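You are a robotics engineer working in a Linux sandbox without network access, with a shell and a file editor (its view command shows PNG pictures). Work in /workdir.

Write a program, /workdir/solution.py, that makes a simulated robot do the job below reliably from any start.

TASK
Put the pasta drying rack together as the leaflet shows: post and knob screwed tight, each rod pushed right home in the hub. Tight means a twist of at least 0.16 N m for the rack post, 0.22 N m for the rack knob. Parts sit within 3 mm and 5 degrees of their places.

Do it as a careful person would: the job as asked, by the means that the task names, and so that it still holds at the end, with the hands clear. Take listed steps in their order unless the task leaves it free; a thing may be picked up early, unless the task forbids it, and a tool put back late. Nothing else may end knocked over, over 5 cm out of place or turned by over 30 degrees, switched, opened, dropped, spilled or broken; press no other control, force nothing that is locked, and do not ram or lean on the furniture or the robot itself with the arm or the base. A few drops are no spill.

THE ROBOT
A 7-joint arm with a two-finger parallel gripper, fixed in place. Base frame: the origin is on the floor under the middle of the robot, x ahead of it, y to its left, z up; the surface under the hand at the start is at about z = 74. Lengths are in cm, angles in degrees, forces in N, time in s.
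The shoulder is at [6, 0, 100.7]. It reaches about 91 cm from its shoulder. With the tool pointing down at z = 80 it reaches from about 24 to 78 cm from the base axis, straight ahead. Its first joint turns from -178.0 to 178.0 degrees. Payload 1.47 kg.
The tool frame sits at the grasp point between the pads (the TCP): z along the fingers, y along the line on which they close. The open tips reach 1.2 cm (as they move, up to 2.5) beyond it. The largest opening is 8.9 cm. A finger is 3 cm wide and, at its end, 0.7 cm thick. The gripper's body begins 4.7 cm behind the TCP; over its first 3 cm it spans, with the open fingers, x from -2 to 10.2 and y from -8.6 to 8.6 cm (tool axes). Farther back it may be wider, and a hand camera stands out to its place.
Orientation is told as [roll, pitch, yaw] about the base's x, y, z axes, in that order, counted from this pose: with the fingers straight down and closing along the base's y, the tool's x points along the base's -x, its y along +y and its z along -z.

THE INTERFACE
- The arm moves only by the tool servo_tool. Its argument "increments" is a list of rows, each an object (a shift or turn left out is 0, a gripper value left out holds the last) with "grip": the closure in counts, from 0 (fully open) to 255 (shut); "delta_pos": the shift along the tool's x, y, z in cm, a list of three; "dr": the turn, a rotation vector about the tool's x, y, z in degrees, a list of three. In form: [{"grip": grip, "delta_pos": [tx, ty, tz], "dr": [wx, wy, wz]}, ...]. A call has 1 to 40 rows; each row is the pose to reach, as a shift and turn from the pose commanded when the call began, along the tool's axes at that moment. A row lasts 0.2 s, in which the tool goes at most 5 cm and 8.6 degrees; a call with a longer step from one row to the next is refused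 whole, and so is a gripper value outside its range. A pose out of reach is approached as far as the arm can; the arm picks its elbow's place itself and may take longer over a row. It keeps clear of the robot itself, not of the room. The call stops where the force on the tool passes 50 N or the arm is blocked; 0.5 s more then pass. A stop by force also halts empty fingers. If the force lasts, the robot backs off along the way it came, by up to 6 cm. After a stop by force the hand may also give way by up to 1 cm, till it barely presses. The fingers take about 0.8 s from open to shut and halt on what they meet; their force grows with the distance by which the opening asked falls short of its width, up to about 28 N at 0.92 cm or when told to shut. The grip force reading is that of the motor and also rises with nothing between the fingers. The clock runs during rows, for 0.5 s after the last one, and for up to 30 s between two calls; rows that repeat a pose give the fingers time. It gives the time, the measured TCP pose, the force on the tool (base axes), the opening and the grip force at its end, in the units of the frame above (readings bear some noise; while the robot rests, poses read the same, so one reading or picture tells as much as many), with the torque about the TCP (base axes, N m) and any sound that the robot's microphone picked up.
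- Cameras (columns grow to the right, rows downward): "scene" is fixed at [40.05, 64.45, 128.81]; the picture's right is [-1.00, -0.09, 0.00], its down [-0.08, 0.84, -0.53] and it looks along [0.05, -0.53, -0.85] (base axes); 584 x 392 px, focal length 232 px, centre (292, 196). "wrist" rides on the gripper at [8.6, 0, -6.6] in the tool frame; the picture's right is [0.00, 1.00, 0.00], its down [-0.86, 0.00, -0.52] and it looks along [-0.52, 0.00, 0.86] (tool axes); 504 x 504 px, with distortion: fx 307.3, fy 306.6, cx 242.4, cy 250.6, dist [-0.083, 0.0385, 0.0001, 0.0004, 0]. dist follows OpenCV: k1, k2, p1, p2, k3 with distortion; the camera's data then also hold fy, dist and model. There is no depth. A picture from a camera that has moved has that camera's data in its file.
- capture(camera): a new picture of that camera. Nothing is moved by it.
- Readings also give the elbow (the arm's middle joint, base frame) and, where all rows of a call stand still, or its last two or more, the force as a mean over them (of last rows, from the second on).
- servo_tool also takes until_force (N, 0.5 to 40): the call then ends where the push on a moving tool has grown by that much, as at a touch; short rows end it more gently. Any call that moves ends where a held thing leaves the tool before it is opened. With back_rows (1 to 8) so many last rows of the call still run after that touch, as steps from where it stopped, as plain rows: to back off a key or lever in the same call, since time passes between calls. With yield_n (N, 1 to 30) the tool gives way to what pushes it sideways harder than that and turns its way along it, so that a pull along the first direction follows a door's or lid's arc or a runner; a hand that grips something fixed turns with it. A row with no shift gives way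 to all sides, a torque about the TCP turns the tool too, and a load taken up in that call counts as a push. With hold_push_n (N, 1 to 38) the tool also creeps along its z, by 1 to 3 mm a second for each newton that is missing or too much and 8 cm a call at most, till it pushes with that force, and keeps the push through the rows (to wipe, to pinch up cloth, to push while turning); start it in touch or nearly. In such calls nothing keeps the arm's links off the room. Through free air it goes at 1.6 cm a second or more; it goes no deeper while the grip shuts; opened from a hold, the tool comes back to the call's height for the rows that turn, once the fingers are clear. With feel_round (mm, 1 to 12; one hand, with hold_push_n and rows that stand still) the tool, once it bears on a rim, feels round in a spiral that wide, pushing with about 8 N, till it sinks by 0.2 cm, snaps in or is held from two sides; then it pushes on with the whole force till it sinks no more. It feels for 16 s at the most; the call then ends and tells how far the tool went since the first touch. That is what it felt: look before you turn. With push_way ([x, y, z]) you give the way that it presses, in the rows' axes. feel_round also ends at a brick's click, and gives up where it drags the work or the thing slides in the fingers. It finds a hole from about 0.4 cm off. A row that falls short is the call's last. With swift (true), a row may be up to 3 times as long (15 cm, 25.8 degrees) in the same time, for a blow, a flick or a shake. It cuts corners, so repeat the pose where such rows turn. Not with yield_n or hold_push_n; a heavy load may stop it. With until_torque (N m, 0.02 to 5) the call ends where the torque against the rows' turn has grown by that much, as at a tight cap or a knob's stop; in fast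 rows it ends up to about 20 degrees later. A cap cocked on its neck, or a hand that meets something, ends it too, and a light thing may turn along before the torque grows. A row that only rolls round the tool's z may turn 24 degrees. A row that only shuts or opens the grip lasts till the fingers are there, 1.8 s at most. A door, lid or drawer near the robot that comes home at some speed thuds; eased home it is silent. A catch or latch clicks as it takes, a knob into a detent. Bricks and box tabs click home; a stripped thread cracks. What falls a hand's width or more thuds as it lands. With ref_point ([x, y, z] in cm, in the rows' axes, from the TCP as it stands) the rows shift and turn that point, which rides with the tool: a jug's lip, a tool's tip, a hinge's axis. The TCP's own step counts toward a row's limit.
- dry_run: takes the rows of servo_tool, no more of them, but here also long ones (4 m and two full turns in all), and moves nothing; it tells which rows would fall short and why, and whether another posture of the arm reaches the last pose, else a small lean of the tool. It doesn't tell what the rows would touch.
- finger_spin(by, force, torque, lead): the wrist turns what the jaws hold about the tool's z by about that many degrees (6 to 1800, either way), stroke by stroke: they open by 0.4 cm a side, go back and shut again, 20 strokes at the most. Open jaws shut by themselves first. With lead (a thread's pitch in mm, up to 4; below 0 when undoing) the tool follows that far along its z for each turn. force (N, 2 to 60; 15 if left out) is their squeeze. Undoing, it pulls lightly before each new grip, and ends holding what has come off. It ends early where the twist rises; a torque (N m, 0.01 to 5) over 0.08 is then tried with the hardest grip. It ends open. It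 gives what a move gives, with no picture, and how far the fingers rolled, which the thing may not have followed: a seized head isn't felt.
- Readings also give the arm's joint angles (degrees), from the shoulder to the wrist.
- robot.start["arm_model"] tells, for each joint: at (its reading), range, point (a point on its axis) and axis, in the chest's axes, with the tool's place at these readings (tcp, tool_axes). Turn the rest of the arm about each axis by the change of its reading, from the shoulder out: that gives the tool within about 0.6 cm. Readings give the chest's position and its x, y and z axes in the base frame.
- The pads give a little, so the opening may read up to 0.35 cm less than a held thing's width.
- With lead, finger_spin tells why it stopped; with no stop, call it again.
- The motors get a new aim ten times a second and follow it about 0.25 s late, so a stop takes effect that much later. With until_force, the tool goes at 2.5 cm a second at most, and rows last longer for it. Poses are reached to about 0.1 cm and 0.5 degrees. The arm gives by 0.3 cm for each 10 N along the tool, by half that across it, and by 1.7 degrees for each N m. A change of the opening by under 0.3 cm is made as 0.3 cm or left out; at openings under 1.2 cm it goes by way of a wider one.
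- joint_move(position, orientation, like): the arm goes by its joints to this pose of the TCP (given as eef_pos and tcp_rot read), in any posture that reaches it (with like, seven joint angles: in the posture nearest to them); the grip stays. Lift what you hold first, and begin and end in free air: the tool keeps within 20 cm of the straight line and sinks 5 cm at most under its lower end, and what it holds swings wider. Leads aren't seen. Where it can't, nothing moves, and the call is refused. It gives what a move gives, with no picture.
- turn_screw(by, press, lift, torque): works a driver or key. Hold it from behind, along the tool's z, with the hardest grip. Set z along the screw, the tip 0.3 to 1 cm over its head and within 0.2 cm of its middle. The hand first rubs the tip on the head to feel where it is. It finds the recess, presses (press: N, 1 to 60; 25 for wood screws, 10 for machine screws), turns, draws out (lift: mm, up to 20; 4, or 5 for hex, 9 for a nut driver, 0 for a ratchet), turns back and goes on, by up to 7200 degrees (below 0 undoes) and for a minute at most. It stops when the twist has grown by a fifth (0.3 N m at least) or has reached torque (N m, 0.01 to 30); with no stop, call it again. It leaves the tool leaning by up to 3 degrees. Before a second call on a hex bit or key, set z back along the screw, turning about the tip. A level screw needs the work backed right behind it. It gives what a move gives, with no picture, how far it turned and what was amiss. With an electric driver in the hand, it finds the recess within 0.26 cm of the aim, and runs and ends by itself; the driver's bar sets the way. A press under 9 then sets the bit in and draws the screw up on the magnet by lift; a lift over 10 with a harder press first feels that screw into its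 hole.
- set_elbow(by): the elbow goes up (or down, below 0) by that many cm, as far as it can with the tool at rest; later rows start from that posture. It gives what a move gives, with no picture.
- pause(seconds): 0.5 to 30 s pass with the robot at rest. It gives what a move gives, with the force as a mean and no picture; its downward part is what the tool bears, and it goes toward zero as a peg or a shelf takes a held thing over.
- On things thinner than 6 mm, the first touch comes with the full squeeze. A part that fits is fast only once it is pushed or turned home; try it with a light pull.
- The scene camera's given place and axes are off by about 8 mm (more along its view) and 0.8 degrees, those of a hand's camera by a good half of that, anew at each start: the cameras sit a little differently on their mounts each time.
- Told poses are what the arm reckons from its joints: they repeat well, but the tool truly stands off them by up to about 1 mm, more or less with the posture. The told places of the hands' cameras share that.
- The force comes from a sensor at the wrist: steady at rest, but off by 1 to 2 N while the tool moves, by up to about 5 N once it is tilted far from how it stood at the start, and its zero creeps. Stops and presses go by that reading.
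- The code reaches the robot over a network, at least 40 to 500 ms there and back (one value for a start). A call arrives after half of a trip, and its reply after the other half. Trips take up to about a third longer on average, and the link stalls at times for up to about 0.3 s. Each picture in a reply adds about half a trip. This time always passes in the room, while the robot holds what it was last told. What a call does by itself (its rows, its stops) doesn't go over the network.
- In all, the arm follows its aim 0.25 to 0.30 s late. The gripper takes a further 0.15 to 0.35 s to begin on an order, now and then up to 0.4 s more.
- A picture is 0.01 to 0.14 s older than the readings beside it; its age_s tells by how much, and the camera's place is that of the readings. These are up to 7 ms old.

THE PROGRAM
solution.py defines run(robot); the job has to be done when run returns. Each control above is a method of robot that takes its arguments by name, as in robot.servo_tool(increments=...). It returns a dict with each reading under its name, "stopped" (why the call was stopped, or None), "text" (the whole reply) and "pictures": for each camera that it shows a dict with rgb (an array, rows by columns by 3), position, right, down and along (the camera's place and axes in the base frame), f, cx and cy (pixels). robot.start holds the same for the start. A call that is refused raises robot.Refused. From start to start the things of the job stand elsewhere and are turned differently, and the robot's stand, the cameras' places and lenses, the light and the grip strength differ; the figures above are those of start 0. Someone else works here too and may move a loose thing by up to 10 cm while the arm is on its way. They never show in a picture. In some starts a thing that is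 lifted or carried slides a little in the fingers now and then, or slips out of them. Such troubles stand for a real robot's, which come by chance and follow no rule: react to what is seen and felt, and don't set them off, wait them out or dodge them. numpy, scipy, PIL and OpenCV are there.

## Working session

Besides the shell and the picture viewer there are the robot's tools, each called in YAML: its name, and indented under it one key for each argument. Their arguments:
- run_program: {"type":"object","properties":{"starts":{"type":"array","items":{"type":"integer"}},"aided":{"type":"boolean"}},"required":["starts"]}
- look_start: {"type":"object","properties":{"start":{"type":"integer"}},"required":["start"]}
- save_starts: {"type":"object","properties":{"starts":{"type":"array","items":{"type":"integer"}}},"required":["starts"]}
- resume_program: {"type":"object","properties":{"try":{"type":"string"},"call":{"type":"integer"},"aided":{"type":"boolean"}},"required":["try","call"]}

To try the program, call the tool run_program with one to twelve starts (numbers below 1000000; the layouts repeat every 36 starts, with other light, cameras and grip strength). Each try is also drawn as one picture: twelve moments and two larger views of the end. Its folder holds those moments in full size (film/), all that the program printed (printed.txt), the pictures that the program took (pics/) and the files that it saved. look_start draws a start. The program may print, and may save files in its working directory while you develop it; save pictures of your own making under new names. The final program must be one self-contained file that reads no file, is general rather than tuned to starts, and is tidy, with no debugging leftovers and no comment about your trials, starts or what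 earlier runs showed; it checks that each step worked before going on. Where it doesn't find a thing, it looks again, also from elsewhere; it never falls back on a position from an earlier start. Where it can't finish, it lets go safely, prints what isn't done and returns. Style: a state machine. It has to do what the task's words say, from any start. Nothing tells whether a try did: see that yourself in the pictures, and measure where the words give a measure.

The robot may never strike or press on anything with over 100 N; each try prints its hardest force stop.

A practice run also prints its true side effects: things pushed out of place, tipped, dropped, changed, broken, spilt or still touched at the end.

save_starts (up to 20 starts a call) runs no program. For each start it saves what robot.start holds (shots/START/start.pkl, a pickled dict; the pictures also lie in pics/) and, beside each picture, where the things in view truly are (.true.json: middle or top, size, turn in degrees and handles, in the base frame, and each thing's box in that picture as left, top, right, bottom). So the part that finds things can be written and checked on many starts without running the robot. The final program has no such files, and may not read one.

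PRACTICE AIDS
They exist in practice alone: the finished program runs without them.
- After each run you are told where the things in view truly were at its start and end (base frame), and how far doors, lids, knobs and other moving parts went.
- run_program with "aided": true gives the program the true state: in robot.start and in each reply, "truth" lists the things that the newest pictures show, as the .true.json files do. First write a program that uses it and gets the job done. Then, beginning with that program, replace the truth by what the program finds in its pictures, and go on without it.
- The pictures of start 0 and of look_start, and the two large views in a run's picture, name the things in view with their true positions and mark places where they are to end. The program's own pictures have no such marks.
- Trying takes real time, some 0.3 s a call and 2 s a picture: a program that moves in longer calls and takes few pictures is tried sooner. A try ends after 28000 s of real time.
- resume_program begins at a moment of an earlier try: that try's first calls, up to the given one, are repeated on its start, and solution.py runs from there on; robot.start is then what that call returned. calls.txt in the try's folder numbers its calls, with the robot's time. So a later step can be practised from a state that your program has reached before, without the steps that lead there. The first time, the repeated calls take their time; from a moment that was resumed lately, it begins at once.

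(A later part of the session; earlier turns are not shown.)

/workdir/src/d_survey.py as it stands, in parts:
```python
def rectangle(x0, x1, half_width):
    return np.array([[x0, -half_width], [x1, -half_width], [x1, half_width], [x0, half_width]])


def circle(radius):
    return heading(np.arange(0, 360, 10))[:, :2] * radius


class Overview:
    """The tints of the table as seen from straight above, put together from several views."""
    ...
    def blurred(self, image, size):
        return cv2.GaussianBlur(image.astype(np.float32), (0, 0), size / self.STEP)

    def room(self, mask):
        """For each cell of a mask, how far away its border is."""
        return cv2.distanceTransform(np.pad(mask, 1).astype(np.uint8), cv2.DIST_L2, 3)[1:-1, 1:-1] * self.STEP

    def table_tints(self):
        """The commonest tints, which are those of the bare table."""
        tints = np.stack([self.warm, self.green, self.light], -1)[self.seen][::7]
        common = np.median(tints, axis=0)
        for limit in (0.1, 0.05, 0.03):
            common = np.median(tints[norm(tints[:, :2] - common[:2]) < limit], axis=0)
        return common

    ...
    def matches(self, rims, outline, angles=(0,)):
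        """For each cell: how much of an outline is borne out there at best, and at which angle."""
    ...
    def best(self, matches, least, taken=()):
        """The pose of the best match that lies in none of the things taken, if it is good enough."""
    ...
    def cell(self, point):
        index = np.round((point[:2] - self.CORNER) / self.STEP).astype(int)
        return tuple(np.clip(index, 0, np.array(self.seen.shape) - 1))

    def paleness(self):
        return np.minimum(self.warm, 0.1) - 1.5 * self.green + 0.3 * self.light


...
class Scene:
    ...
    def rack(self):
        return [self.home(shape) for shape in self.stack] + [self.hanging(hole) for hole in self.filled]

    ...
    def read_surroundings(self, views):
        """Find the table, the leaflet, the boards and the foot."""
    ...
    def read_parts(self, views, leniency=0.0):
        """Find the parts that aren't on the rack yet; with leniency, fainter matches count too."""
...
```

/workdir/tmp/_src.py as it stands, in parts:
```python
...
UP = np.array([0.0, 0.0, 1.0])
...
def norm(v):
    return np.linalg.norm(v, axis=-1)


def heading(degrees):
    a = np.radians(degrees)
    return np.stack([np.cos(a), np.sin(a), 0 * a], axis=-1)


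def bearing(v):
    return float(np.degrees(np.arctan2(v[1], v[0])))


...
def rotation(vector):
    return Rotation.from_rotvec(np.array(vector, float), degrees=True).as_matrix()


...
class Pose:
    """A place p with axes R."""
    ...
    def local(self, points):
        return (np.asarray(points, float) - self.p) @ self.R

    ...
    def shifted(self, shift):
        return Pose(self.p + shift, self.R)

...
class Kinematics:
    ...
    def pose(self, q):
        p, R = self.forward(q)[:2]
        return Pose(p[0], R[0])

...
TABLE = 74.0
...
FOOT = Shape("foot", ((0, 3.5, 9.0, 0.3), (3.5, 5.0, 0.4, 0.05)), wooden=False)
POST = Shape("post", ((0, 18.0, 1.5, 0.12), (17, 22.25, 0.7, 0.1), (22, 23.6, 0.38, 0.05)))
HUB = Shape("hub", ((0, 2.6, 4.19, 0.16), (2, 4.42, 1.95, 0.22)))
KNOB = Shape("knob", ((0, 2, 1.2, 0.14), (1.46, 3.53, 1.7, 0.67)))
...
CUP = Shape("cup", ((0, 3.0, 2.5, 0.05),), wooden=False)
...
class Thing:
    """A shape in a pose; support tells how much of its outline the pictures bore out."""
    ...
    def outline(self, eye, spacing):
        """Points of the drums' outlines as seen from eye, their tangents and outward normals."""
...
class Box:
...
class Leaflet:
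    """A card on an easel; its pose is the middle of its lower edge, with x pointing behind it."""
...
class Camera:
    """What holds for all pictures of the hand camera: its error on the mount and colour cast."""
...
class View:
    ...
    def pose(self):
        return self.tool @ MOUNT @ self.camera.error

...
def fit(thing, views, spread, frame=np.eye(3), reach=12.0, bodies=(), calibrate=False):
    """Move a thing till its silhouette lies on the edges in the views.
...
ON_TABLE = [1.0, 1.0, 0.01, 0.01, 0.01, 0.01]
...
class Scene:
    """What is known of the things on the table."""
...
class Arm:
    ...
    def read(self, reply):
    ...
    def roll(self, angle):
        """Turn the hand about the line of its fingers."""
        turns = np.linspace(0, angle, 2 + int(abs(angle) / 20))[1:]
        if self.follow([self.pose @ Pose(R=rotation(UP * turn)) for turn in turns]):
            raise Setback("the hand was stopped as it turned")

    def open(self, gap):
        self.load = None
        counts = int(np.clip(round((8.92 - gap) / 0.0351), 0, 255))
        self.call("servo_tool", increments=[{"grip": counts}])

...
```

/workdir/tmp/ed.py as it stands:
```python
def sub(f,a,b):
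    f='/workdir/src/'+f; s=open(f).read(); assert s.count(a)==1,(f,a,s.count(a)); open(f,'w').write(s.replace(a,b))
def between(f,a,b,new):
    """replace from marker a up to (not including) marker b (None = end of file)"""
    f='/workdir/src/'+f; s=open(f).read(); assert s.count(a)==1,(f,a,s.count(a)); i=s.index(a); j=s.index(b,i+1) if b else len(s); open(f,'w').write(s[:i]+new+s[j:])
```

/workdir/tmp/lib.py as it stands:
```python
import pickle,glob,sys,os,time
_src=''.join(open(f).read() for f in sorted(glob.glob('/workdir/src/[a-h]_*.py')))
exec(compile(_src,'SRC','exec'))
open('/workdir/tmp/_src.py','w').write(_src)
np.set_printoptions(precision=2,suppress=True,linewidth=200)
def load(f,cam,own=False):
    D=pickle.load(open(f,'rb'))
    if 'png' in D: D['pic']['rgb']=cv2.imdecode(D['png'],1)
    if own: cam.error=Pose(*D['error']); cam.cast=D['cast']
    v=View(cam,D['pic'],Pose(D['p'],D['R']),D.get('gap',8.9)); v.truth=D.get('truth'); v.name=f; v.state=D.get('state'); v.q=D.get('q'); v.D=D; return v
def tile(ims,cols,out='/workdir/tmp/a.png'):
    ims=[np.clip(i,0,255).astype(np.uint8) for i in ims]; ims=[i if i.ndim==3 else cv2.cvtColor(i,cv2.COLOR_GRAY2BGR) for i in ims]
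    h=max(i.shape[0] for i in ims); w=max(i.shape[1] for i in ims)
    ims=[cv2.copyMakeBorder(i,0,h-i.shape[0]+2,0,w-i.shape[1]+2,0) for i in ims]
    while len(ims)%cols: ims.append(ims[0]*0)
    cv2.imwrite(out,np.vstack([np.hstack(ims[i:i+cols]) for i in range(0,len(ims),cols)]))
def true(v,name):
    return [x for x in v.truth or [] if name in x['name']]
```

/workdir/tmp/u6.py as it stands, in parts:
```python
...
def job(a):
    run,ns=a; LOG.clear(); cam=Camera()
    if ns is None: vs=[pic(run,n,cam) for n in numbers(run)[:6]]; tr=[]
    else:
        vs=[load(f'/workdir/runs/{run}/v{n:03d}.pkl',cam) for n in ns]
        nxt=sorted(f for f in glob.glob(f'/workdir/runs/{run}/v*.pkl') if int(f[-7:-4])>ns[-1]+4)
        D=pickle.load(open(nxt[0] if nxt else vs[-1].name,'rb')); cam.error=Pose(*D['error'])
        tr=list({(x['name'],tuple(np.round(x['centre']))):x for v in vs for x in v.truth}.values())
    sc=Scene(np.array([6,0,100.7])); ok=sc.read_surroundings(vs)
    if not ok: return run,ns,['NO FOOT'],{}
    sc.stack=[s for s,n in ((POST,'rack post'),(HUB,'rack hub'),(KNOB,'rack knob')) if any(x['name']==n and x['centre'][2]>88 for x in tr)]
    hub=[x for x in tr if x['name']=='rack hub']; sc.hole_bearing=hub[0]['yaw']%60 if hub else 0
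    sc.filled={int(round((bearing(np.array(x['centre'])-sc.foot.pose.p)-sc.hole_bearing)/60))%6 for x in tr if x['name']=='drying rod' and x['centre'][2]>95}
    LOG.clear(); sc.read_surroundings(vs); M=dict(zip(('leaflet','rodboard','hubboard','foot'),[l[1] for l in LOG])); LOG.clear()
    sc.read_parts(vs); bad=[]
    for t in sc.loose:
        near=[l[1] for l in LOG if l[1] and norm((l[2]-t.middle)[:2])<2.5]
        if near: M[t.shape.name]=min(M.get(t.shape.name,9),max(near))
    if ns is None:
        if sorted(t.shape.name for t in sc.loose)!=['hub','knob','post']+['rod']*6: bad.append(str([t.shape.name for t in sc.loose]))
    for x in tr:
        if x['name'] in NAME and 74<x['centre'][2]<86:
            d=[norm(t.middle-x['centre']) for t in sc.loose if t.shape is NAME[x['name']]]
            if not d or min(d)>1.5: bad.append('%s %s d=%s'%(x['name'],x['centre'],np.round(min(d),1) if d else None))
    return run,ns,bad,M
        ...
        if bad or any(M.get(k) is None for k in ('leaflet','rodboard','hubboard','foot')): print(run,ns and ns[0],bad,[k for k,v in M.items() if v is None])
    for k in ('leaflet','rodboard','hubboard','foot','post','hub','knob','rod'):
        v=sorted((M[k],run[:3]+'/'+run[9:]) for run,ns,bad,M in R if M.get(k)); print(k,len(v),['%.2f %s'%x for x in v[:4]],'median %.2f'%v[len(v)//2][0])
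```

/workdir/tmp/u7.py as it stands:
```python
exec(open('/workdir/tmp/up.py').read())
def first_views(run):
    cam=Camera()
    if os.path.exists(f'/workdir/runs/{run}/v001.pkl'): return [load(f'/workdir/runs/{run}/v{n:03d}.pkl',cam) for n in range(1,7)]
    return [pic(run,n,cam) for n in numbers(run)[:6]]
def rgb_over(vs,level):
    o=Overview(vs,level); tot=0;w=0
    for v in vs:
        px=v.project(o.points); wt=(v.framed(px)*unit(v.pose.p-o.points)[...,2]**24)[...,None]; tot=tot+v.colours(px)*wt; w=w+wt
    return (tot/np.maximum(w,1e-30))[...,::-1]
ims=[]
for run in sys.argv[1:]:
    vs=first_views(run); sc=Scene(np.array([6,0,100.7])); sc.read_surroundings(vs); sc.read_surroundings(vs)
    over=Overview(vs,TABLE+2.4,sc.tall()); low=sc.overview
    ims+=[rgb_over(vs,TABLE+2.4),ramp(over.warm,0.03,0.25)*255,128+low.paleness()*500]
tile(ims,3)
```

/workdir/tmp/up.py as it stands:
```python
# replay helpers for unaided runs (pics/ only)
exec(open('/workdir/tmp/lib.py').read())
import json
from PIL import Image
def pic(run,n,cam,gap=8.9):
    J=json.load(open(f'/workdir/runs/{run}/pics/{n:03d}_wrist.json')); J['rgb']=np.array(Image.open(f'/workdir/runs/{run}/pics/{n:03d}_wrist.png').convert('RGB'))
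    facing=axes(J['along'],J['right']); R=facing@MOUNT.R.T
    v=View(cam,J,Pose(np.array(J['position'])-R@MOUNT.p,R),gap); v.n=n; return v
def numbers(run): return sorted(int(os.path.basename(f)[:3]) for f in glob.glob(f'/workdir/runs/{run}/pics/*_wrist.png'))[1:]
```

```bash
cd /workdir && python3 - <<'E'
exec(open('/workdir/tmp/ed.py').read())
between('d_survey.py','    def read_surroundings(self, views):','    def read_parts(','''    def read_surroundings(self, views):
        """Find the table, the leaflet, the boards and the foot; tells whether the foot is found."""
        warm, green, light = Overview(views, TABLE).table_tints()
        views[0].camera.cast += light + np.array([warm - green, 0, -warm - 2 * green]) * 2 / 3
        low = self.overview = Overview(views, TABLE + 0.6, self.rack())
        table = low.table()
        self.top, low.table_room = low.room(~table) < 0.7, low.room(table)
        self.read_leaflet(low)
        upright = [self.leaflet] if self.leaflet else []

        rims = low.rims(low.green + 0.2 * low.light, 0.03, self.top)
        self.stands = []
        board = low.best(low.matches(rims, rectangle(-10, 10, 11.5), range(0, 180, 2)), 0.55, upright)
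        if board:
            self.stands += [Box(board, (-10, -11.5, -1), (10, 11.5, 0.3))]
            self.stands += [Box(board, (x - 0.5, -11, 0), (x + 0.5, 11, 2.0)) for x in (-5.5, 5.5)]
        board = low.best(low.matches(rims, rectangle(-14, 14, 6.5), range(0, 180, 2)), 0.55, upright + self.stands[:1])
        if board:
            green = low.blurred(low.green, 1.0)
            end = max(board([[10, 0, 0.3], [-10, 0, 0.3]]), key=lambda point: green[low.cell(point)])
            cup = fit(Thing(CUP, Pose(end)), views, [0.4, 0.4, 0.01, 0.01, 0.01, 0.01], reach=5)
            self.stands += [Box(board, (-14.1, -6.6, -1), (14.1, 6.6, 0.3)), cup]

        high = Overview(views, TABLE + 3.4, upright)
        found = high.best(high.matches(high.rims(high.paleness(), 0.05, self.top), circle(FOOT.radius)), 0.6)
        if found:
            self.foot = fit(Thing(FOOT, Pose(found.p - 3.4 * UP)), views, ON_TABLE, bodies=self.rack())
        return found is not None

    def read_leaflet(self, low):
        """Find the leaflet's lower edge; once that is known, a match far from it has to be a clear one."""
        rims = low.rims(low.paleness(), 0.05, self.top)
        scores, turns = low.matches(rims, rectangle(0, 8, Leaflet.WIDTH / 2), range(-50, 51, 2))
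        if self.leaflet:
            scores -= np.where(norm(low.points - self.leaflet.pose.p) < 12, 0.1, 0.18)
        found = low.best((scores, turns), 0.32)
        if found:
            self.leaflet = Leaflet(found.shifted(-0.6 * UP))

''')
E
cat src/[a-h]_*.py | awk 'length>118'
python3 - <<'E'
s=open('/workdir/tmp/u6.py').read()
s=s.replace("    sc.read_parts(vs); bad=[]","""    sc.read_parts(vs); bad=[]
    for x in tr:
        if 'leaflet' in x['name']:
            d=norm((sc.leaflet.pose([9,0,0])-x['centre'])[:2]) if sc.leaflet else 99; M['leafd']=-d
        if x['name'] in ('hub board','rod board'):
            d=min([norm((b.middle-x['centre'])[:2]) for b in sc.stands]+[99])
            if d>1.5: bad.append('%s d=%.1f'%(x['name'],d))""").replace("'knob','rod'):\n        v=","'knob','rod','leafd'):\n        v=")
open('/workdir/tmp/u6.py','w').write(s)
E
export OMP_NUM_THREADS=1 OPENBLAS_NUM_THREADS=1; (python3 tmp/u6.py 022 024 029 030 > tmp/o.txt 2>&1; cat tmp/o.txt)
```

```text
        board = low.best(low.matches(rims, rectangle(-14, 14, 6.5), range(0, 180, 2)), 0.55, upright + self.stands[:1])
82 surveys
022_start3 100 [] ['leaflet']
022_start4 25 [] ['leaflet']
029_start113 1 ['drying rod [50.8, 50.7, 76.6] d=1.6', 'drying rod [50.5, 46.7, 76.6] d=1.7', 'drying rod [50.1, 42.7, 76.6] d=1.8'] []
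leaflet 80 ['0.37 029/113', '0.39 022/3', '0.40 024/3', '0.41 024/28'] median 0.48
rodboard 82 ['0.84 030/203', '0.92 030/207', '0.96 029/119', '0.96 029/113'] median 1.00
hubboard 82 ['0.65 030/201', '0.67 030/207', '0.70 030/210', '0.72 029/119'] median 0.87
foot 82 ['0.73 024/29', '0.76 022/3', '0.77 022/3', '0.80 029/115'] median 1.01
post 62 ['0.86 030/202', '0.86 024/32', '0.89 029/119', '0.90 024/3'] median 0.96
hub 69 ['0.54 022/3', '0.66 030/200', '0.73 022/3', '0.76 030/207'] median 1.01
knob 73 ['0.70 029/116', '0.91 030/202', '0.92 030/205', '0.99 024/22'] median 1.09
rod 82 ['0.84 022/3', '0.88 030/202', '0.93 030/200', '0.95 030/201'] median 1.00
leafd 17 ['-21.50 022/18', '-10.63 024/29', '-0.74 022/2', '-0.62 029/121'] median -0.36
```

```bash
cd /workdir && cat > tmp/u10.py <<'E'
exec(open('/workdir/tmp/u7.py').read().split('ims=[]')[0])
ims=[]
for run in sys.argv[1:]:
    F=pickle.load(open(f'/workdir/runs/{run}/fits.pkl','rb'))
    for ns in sorted({tuple(f[2]) for f in F if f[1]=='SURVEY' and f[4][0]=='foot' and len(f[2])>3}):
        cam=Camera(); vs=[load(f'/workdir/runs/{run}/v{n:03d}.pkl',cam) for n in ns]
        sc=Scene(np.array([6,0,100.7])); sc.read_surroundings(vs); low=sc.overview
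        s,t=low.matches(low.rims(low.paleness(),0.05,sc.top),rectangle(0,8,21),range(-50,51,2))
        tr={(tuple(x['centre']),x['yaw']) for v in vs for x in v.truth if 'leaflet' in x['name']}
        print(run,ns[0],'found',sc.leaflet.pose.p,'%.0f'%bearing(sc.leaflet.pose.x),'%.2f'%s.max(),'true',tr)
        im=np.ascontiguousarray(np.clip(rgb_over(vs,TABLE+.6),0,255).astype(np.uint8))
        c=((sc.leaflet.pose(np.c_[rectangle(0,8,21),[0]*4])[:,:2]-low.CORNER)/low.STEP)[:,::-1].round().astype(np.int32)
        cv2.polylines(im,[c],True,(0,0,255),1); ims+=[im,128+low.paleness()*500,s*400]
tile(ims,3)
E
python3 tmp/u10.py 022_start18 024_start29
```

```text
022_start18 1 found [79.7 17.7 74. ] 2 0.57 true {((67.2, 17.6, 87.3), -88.0)}
024_start29 1 found [64.4 -6.6 74. ] 0 0.64 true {((73.2, -6.9, 87.3), -90.0)}
024_start29 25 found [ 54.8 -12.   74. ] 0 0.57 true {((73.2, -6.9, 87.3), -90.0)}
024_start29 35 found [64.1 -6.3 74. ] 2 0.59 true {((73.2, -6.9, 87.3), -90.0)}
```

View /workdir/tmp/a.png

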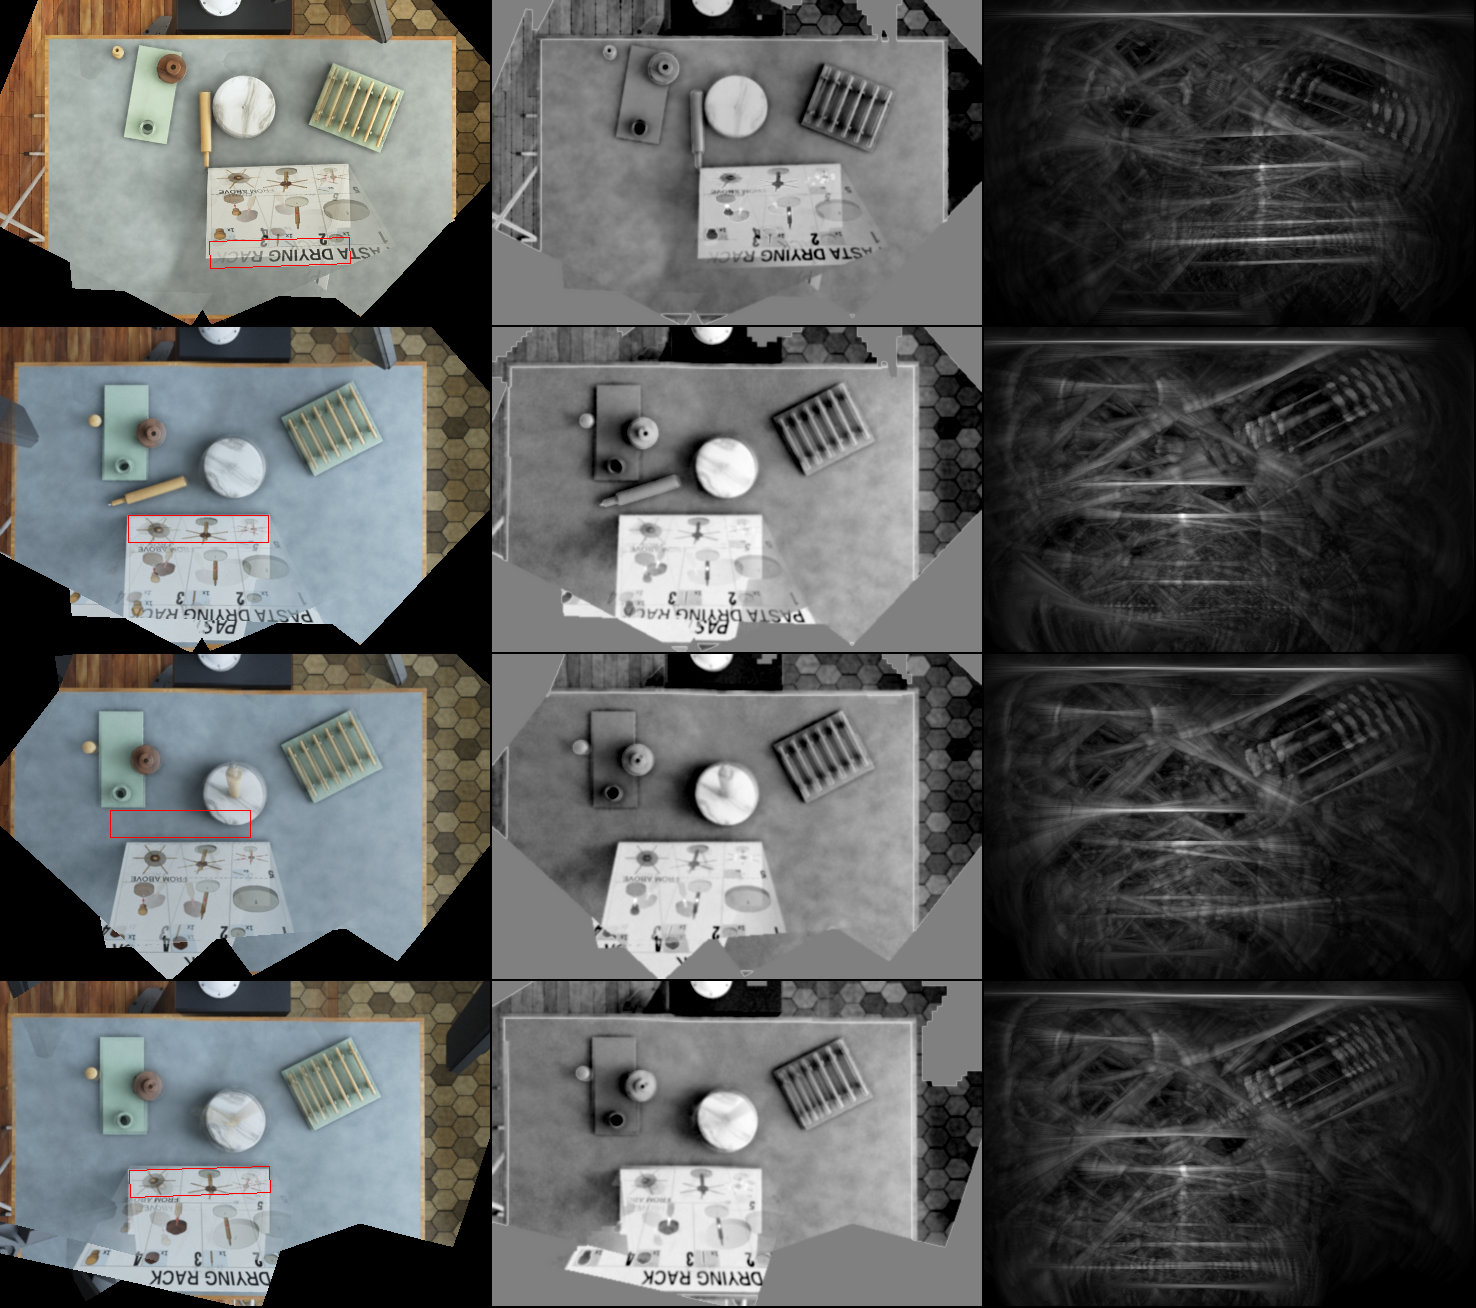

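```bash
cd /workdir && python3 - <<'E'
exec(open('/workdir/tmp/ed.py').read())
between('d_survey.py','    def matches(self, rims, outline, angles=(0,)):','    def best(','''    def matches(self, rims, outline, angles=(0,), open_back=False):
        """For each cell: how much of an outline is borne out there at best, and at which angle.

        With open_back, the outline counts less and less along its x, and its far side not at all.
        """
        size, depth = int(norm(outline).max() / self.STEP) + 2, outline[:, 0].max()
        length = norm(outline - np.roll(outline, 1, axis=0)).sum() / self.STEP / (1 + open_back)
        offsets = np.stack(np.mgrid[-size:size + 1, -size:size + 1], -1) * self.STEP
        scores, turns = np.zeros_like(rims), np.zeros_like(rims)
        for angle in angles:
            corners = (outline @ rotation(UP * angle)[:2, :2].T / self.STEP + size)[:, ::-1]
            shape = np.zeros((2 * size + 1, 2 * size + 1), np.uint8)
            cv2.fillPoly(shape, [np.round(corners * 16).astype(np.int32)], 1, shift=4)
            weights = shape * (1 - open_back * offsets @ heading(angle)[:2] / depth) / length
            score = cv2.filter2D(rims, -1, weights.astype(np.float32), borderType=cv2.BORDER_CONSTANT)
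            turns[score > scores] = angle
            scores = np.maximum(scores, score)
        return scores, turns

''')
E
cat > tmp/u11.py <<'E'
# caches the low overview of all saved surveys
exec(open('/workdir/tmp/up.py').read())
from multiprocessing import Pool
def job(a):
    run,ns=a; cam=Camera()
    if ns is None: vs=[pic(run,n,cam) for n in numbers(run)[:6]]; tr=[]
    else:
        vs=[load(f'/workdir/runs/{run}/v{n:03d}.pkl',cam) for n in ns]; tr=list({(x['name'],tuple(np.round(x['centre']))):x for v in vs for x in v.truth}.values())
    sc=Scene(np.array([6,0,100.7])); foot=[x for x in tr if 'foot' in x['name']]
    if foot:
        sc.foot=Thing(FOOT,Pose(np.array(foot[0]['centre'])-2.5*UP))
        sc.stack=[s for s,n in ((POST,'rack post'),(HUB,'rack hub'),(KNOB,'rack knob')) if any(x['name']==n and x['centre'][2]>88 for x in tr)]
        hub=[x for x in tr if x['name']=='rack hub']; sc.hole_bearing=hub[0]['yaw']%60 if hub else 0
        sc.filled={int(round((bearing(np.array(x['centre'])-sc.foot.pose.p)-sc.hole_bearing)/60))%6 for x in tr if x['name']=='drying rod' and x['centre'][2]>95}
    warm,green,light=Overview(vs,TABLE).table_tints(); cam.cast+=light+np.array([warm-green,0,-warm-2*green])*2/3
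    o=Overview(vs,TABLE+0.6,sc.rack())
    return (run,ns[0] if ns else 1),dict(seen=o.seen,warm=o.warm,green=o.green,light=o.light)
if __name__=='__main__':
    J=[]
    for t in sys.argv[1:]:
        for r in sorted(glob.glob(f'/workdir/runs/{t}_*')):
            run=os.path.basename(r)
            if os.path.exists(r+'/fits.pkl'):
                F=pickle.load(open(r+'/fits.pkl','rb')); J+=[(run,list(n)) for n in sorted({tuple(f[2]) for f in F if f[1]=='SURVEY' and f[4][0]=='foot' and len(f[2])>3})]
            elif len(numbers(run))>6: J.append((run,None))
    cv2.setNumThreads(1)
    with Pool(2) as P: R=dict(P.map(job,J,1))
    pickle.dump(R,open('/workdir/tmp/low.pkl','wb')); print(len(R))
E
cat > tmp/u12.py <<'E'
exec(open('/workdir/tmp/up.py').read())
R=pickle.load(open('/workdir/tmp/low.pkl','rb')); depth=float(sys.argv[1]); first={}; out=[]; ims=[]
cells=np.stack(np.mgrid[:325,:490],-1)*Overview.STEP+Overview.CORNER
for (run,n),d in R.items():
    o=Overview.__new__(Overview); o.__dict__.update(d); o.points=np.dstack([cells,np.full(cells.shape[:2],TABLE+.6)])
    top=o.room(~o.table())<0.7
    s,t=o.matches(o.rims(o.paleness(),0.05,top),rectangle(0,depth,21),range(-50,51,2),True)
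    P=o.best((s,t),0); L=np.abs(P.local(o.points)); far=(L[...,0]>4)|(L[...,1]>22); c2=np.unravel_index((s*far).argmax(),s.shape)
    first.setdefault(run,P); out.append((s.max(),s[c2],run[:3]+'/'+run[9:],n,P.p[:2].round(),o.points[c2][:2].round(),norm(P.p-first[run].p)))
    if n<3:
        im=cv2.cvtColor(np.clip(128+o.paleness()*500,0,255).astype(np.uint8),cv2.COLOR_GRAY2BGR)
        c=((P(np.c_[rectangle(0,depth,21),[0]*4])[:,:2]-o.CORNER)/o.STEP)[:,::-1].round().astype(np.int32); cv2.polylines(im,[c],True,(0,0,255),3)
        ims.append(cv2.resize(im[100:,80:420],None,fx=.45,fy=.45,interpolation=cv2.INTER_AREA))
tile(ims,8)
for name,sel in (('first',[x for x in out if x[3]<3]),('later',[x for x in out if x[3]>=3])):
    print(name,len(sel),'least %.2f median %.2f, highest rival %.2f'%(min(x[0] for x in sel),np.median([x[0] for x in sel]),max(x[1] for x in sel)))
    for x in sorted(sel,key=lambda x:x[0]-x[1])[:5]: print('   %.2f vs %.2f'%x[:2],*x[2:6],'moved %.1f'%x[6])
print('moved',[(x[2],x[3],round(float(x[0]),2),round(x[6],1)) for x in out if x[6]>1.2])
E
export OMP_NUM_THREADS=1 OPENBLAS_NUM_THREADS=1; python3 tmp/u11.py 020 022 023 024 025 026 027 029 030; python3 tmp/u12.py 10
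```

```text
334Traceback (most recent call last):
  File "/workdir/tmp/u12.py", line 8, in <module>
    P=o.best((s,t),0); L=np.abs(P.local(o.points)); far=(L[...,0]>4)|(L[...,1]>22); c2=np.unravel_index((s*far).argmax(),s.shape)
                                ^^^^^^^
AttributeError: 'NoneType' object has no attribute 'local'
```

View /workdir/tmp/a.png

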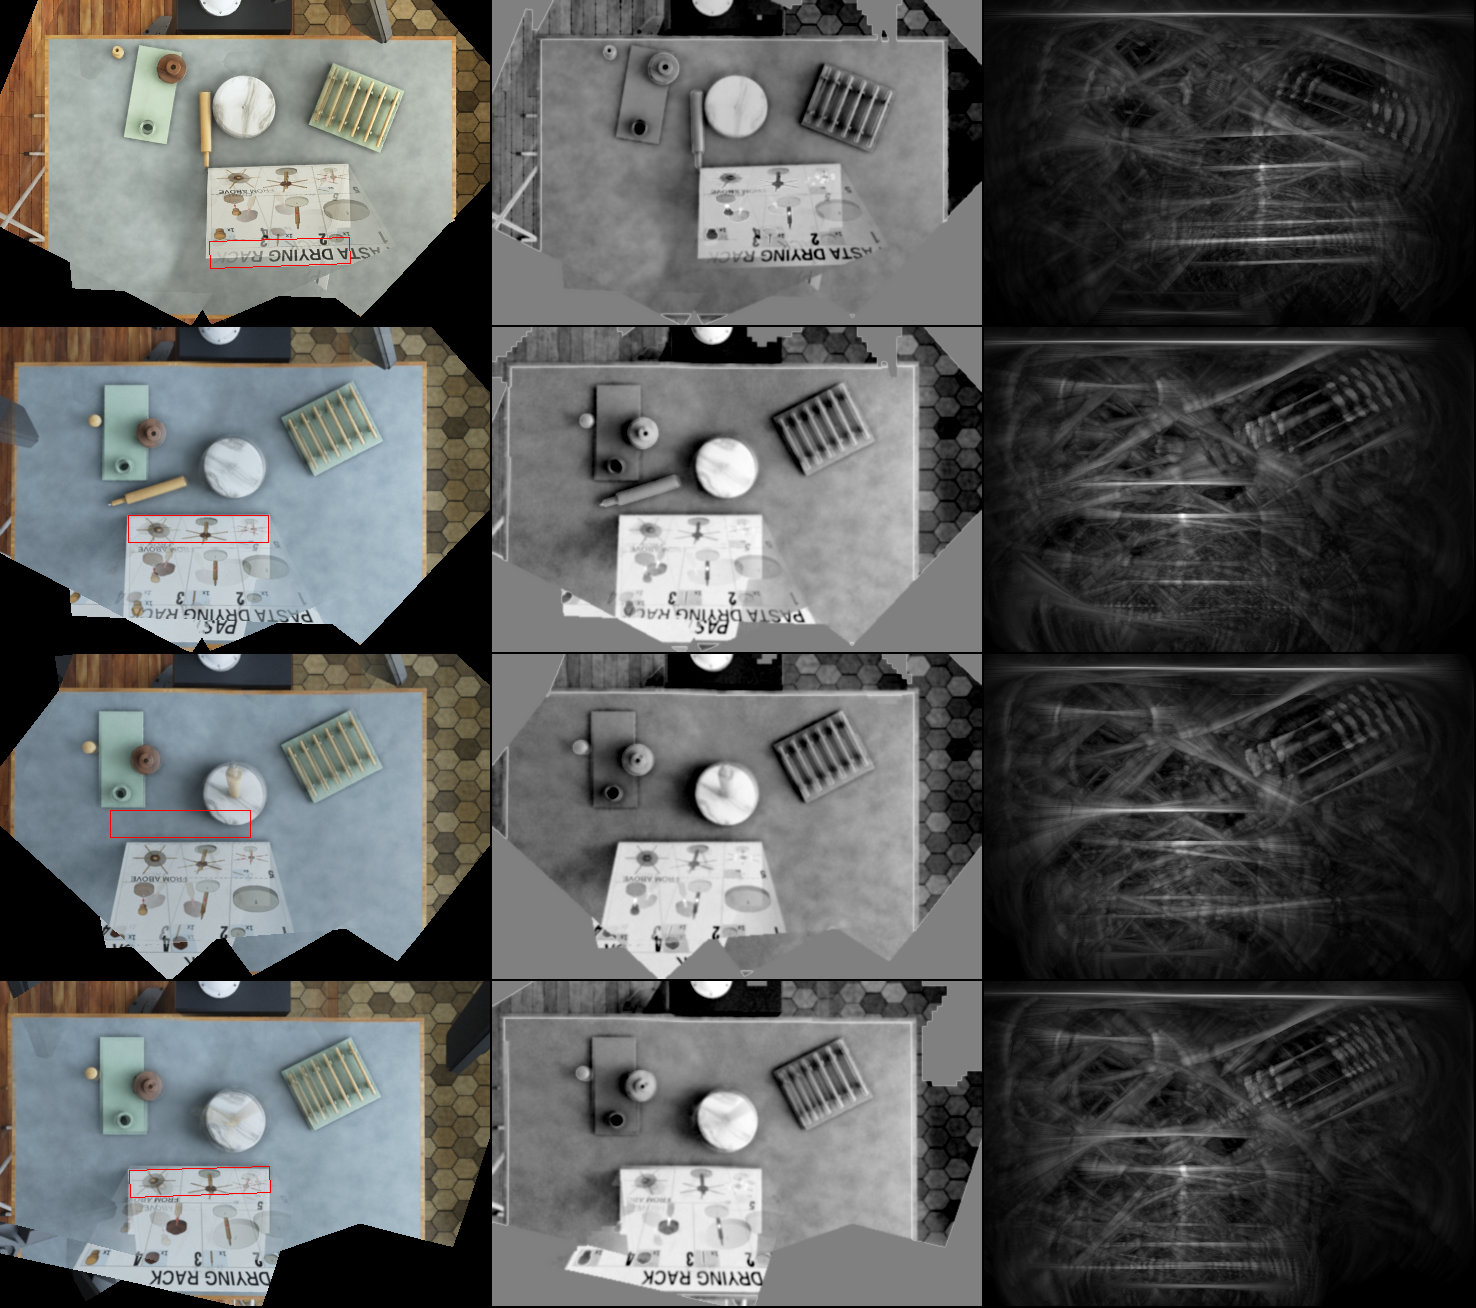

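```bash
cd /workdir && cat > tmp/u13.py <<'E'
exec(open('/workdir/tmp/up.py').read())
R=pickle.load(open('/workdir/tmp/low.pkl','rb')); ims=[]; A={}
for (run,n),d in R.items():
    o=Overview.__new__(Overview); o.__dict__.update(d)
    t=o.table(); a=t[:257].sum()*.09; A.setdefault(run,a)
    if abs(a/A[run]-1)>0.12:
        print(run,n,int(a),int(A[run]),'seen',int(o.seen.sum()*.09))
        if len(ims)<24: ims+=[cv2.resize(np.clip(x,0,255).astype(np.uint8),None,fx=.4,fy=.4,interpolation=cv2.INTER_AREA) for x in (128+o.warm*500,t*255.)]
tile(ims,6)
E
python3 tmp/u13.py
```

```text
/workdir/tmp/u13.py:6: RuntimeWarning: invalid value encountered in scalar divide
  if abs(a/A[run]-1)>0.12:
Traceback (most recent call last):
  File "/workdir/tmp/u13.py", line 9, in <module>
    tile(ims,6)
    ~~~~^^^^^^^
  File "<string>", line 13, in tile
ValueError: max() iterable argument is empty
```

View /workdir/tmp/a.png

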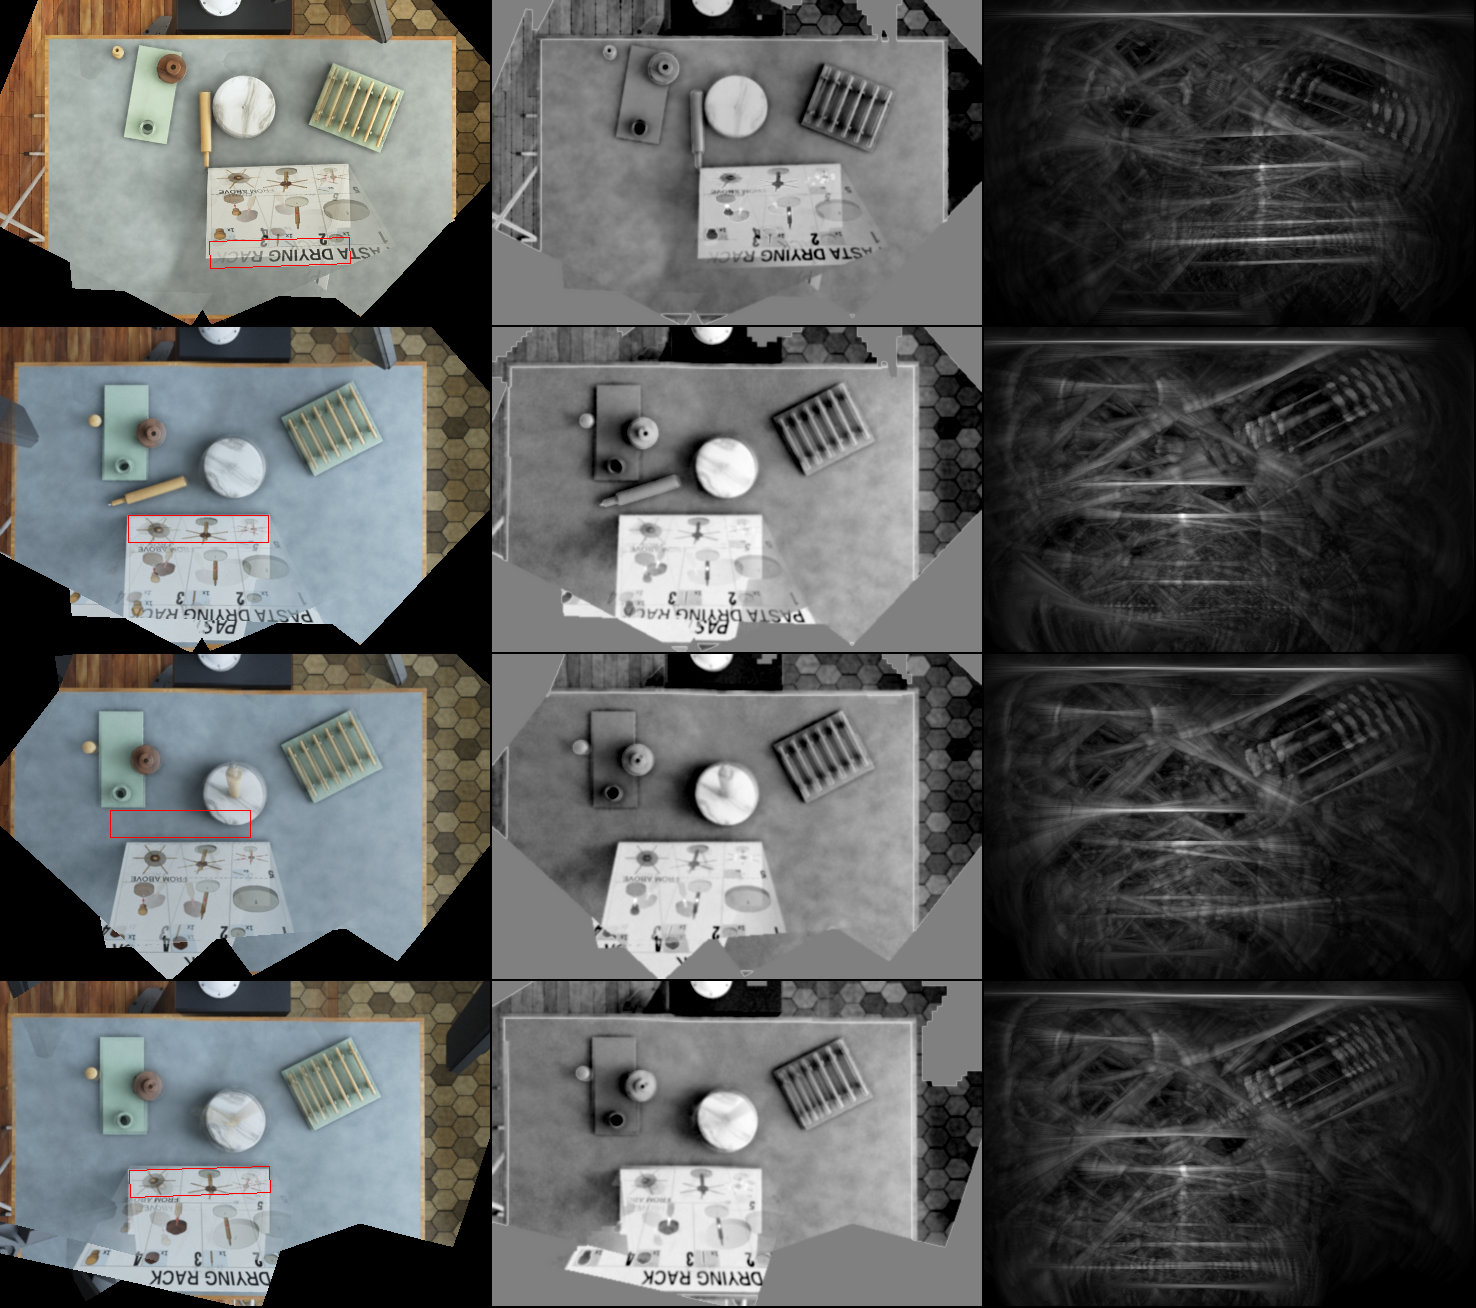

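```bash
cd /workdir && cat > tmp/u13.py <<'E'
exec(open('/workdir/tmp/up.py').read())
R=pickle.load(open('/workdir/tmp/low.pkl','rb')); A=[]
for (run,n),d in R.items():
    o=Overview.__new__(Overview); o.__dict__.update(d)
    a=o.table()[:257].sum()*.09; A.append(a)
    if a<4000: print(run,n,int(a),'seen',int(o.seen.sum()*.09),np.isnan(o.warm).mean(),np.percentile(o.warm[o.seen],[10,50,90]),np.percentile(o.light[o.seen],[10,50,90]))
print(len(A),np.percentile(A,[0,1,5,50,100]))
E
python3 tmp/u13.py
```

```text
023_start4 1 0 seen 693 0.0 [-0.    0.    0.11] [-0.76 -0.02  0.06]
334 [   0.   5040.25 5213.47 5905.62 7745.85]
```

```bash
cd /workdir && head -12 runs/023_start4/printed.txt | cut -c1-150; python3 - <<'E'
import pickle
F=pickle.load(open('/workdir/runs/023_start4/fits.pkl','rb')); print([(f[0],f[1],f[2]) for f in F[:4]])
E
sed -i "s/^for (run,n),d in R.items():/del R['023_start4',1]\nfor (run,n),d in R.items():/" tmp/u12.py; export OMP_NUM_THREADS=1 OPENBLAS_NUM_THREADS=1; python3 tmp/u12.py 10
```

```text
3.01 27.8
0 [70.48, -13.43, 78.13] 3.01 27.7 [-0.2, 0.2, -0.6] [0.03, 0.01, -0.01] None [([65.0, -11.1, 76.7], 92)]
1 [70.45, -13.46, 78.94] 2.94 27.8 [0.8, -1.9, 1.8] [-0.04, -0.02, 0.06] None [([65.2, -11.3, 76.5], 87)]
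2 [70.42, -13.34, 79.66] 2.94 27.7 [-0.2, -0.2, -1.2] [0.0, -0.09, 0.03] None [([65.2, -11.3, 77.3], 86)]
3 [70.41, -13.43, 80.35] 0.0 22.6 [0.0, -0.2, -0.2] [0.02, -0.02, 0.01] stopped in row 1: the held thing left the tool; the commanded pose is now the 
4 [70.39, -13.45, 80.87] 0.0 22.7 [-0.2, -0.1, -0.3] [0.02, -0.04, 0.02] stopped in row 1: the held thing left the tool; the commanded pose is now the
5 [70.35, -13.44, 81.49] 0.0 23.1 [-0.2, -0.1, -0.2] [-0.01, -0.04, 0.01] None [([72.4, 2.2, 75.5], 90)]
6 [70.34, -13.42, 82.12] 0.0 22.9 [-0.2, -0.2, 0.0] [0.03, -0.02, 0.02] None [([72.4, 2.2, 75.5], 90)]
7 [70.36, -13.46, 82.91] 0.0 22.5 [0.0, -0.1, -0.2] [0.0, -0.02, 0.0] None [([72.4, 2.2, 75.5], 90)]
8 [70.38, -13.45, 83.54] 0.0 22.6 [-0.1, -0.2, -0.6] [0.01, -0.06, 0.02] None [([72.4, 2.2, 75.5], 90)]
first 87 least 0.88 median 0.94, highest rival 0.77
   0.92 vs 0.77 022/10 1 [75. 20.] [29. 16.] moved 0.0
   0.98 vs 0.75 027/21 1 [69.  6.] [ 60. -19.] moved 0.0
   0.98 vs 0.74 026/21 1 [69.  6.] [ 60. -19.] moved 0.0
   0.98 vs 0.73 025/21 1 [69.  6.] [ 59. -19.] moved 0.0
   0.94 vs 0.69 029/118 1 [76. 19.] [71. -9.] moved 0.0
later 246 least 0.54 median 0.93, highest rival 0.87
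   0.54 vs 0.52 022/3 100 [86.  8.] [52. 50.] moved 0.3
   0.56 vs 0.51 026/5 136 [47. 50.] [81.  3.] moved 57.6
   0.96 vs 0.87 027/101 132 [64. -6.] [89. -6.] moved 0.3
   0.86 vs 0.76 027/23 158 [65.  5.] [101.  -6.] moved 0.4
   0.63 vs 0.53 025/7 173 [80. 18.] [54. 30.] moved 0.7
moved [('022/4', 25, 0.88, np.float64(48.8)), ('026/5', 136, 0.56, np.float64(57.6))]Traceback (most recent call last):
  File "<stdin>", line 2, in <module>
FileNotFoundError: [Errno 2] No such file or directory: '/workdir/runs/023_start4/fits.pkl'
```

View /workdir/tmp/a.png

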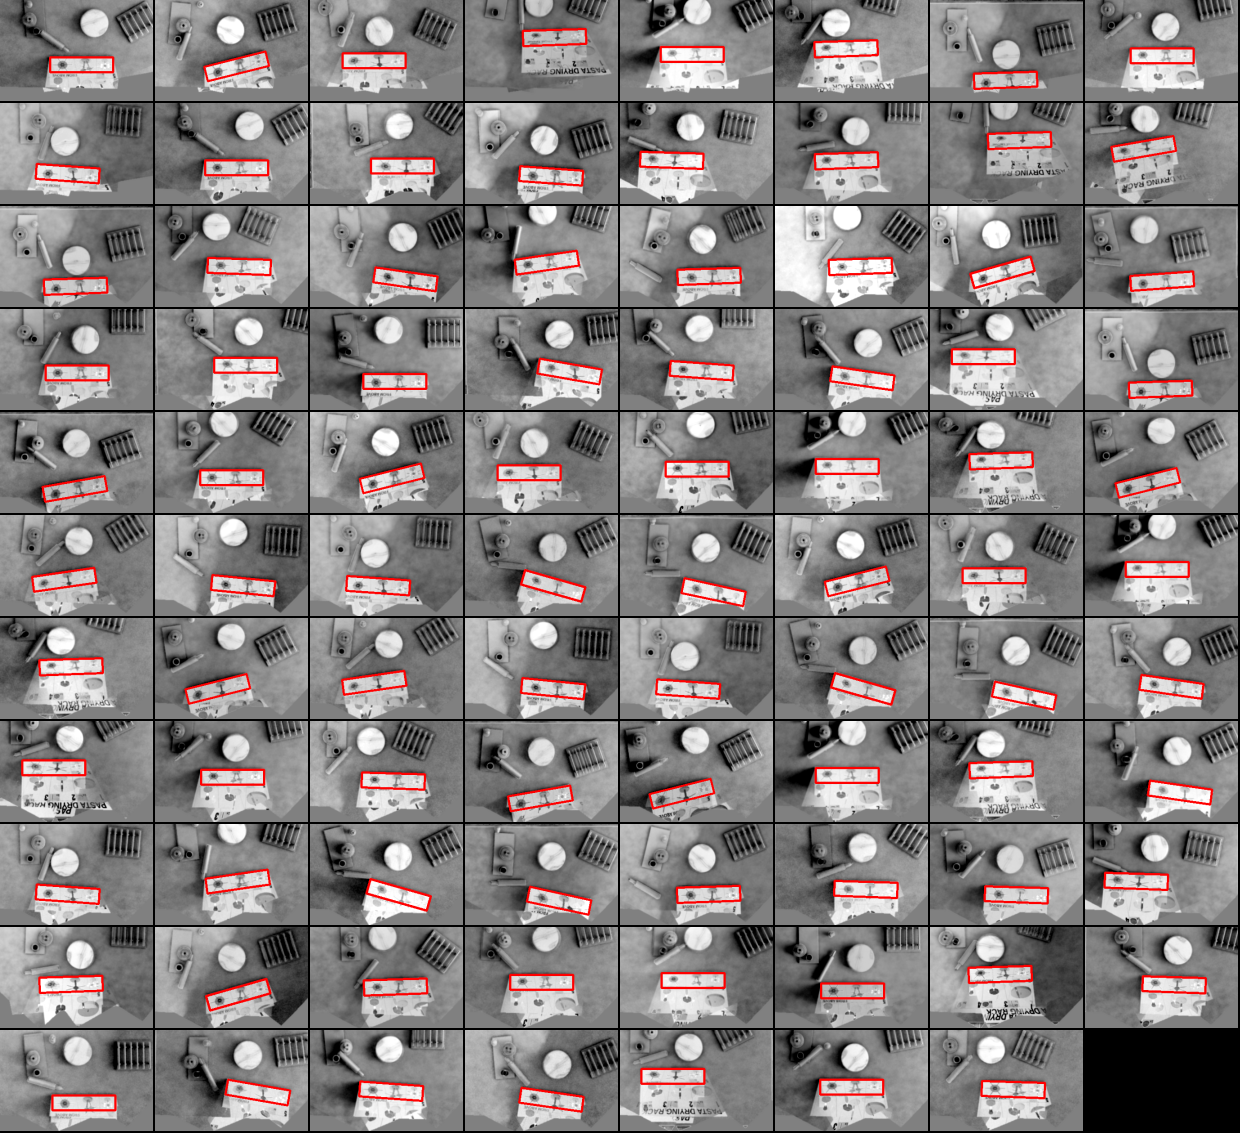

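```bash
cd /workdir && python3 - <<'E'
exec(open('/workdir/tmp/ed.py').read())
between('d_survey.py','    def read_leaflet(self, low):','    def read_parts(','''    def read_leaflet(self, low):
        """Find the leaflet's lower edge; once that is known, a match far from it has to be a clear one."""
        rims = low.rims(low.paleness(), 0.05, self.top)
        matches = low.matches(rims, rectangle(0, 10, Leaflet.WIDTH / 2), range(-50, 51, 2), open_back=True)
        least = np.where(norm(low.points - self.leaflet.pose.p) < 12, 0.75, 0.9) if self.leaflet else 0.6
        found = low.best(matches, np.where(low.table_room > 4, least, np.inf))
        if found:
            self.leaflet = Leaflet(found.shifted(-0.6 * UP))

''')
sub('d_survey.py','''        board = low.best(low.matches(rims, rectangle(-14, 14, 6.5), range(0, 180, 2)), 0.55, upright + self.stands[:1])
''','''        taken = upright + self.stands[:1]
        board = low.best(low.matches(rims, rectangle(-14, 14, 6.5), range(0, 180, 2)), 0.55, taken)
''')
E
cat src/[a-h]_*.py | awk 'length>118'
cat > tmp/u14.py <<'E'
exec(open('/workdir/tmp/up.py').read())
R=pickle.load(open('/workdir/tmp/low.pkl','rb')); del R['023_start4',1]; S={}; first={}; kept=0; worst=[]
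cells=np.stack(np.mgrid[:325,:490],-1)*Overview.STEP+Overview.CORNER
for (run,n),d in R.items():
    o=Overview.__new__(Overview); o.__dict__.update(d); o.points=np.dstack([cells,np.full(cells.shape[:2],TABLE+.6)])
    sc=S.setdefault(run,Scene(np.array([6,0,100.7]))); t=o.table(); sc.top,o.table_room=o.room(~t)<0.7,o.room(t)
    old=sc.leaflet; sc.read_leaflet(o); kept+=sc.leaflet is old
    if not sc.leaflet: print('none',run,n); continue
    first.setdefault(run,sc.leaflet); worst.append((round(float(norm(sc.leaflet.pose.p-first[run].pose.p)),1),run,n))
print(len(R),'kept old',kept,sorted(worst)[-4:])
E
export OMP_NUM_THREADS=1 OPENBLAS_NUM_THREADS=1; python3 tmp/u14.py; tmp/build.sh; cp -r src tmp/src_031
```

```text
333 kept old 5 [(0.9, '024_start29', 35), (0.9, '025_start5', 96), (0.9, '025_start8', 77), (0.9, '026_start16', 140)]
1794 solution.py
```

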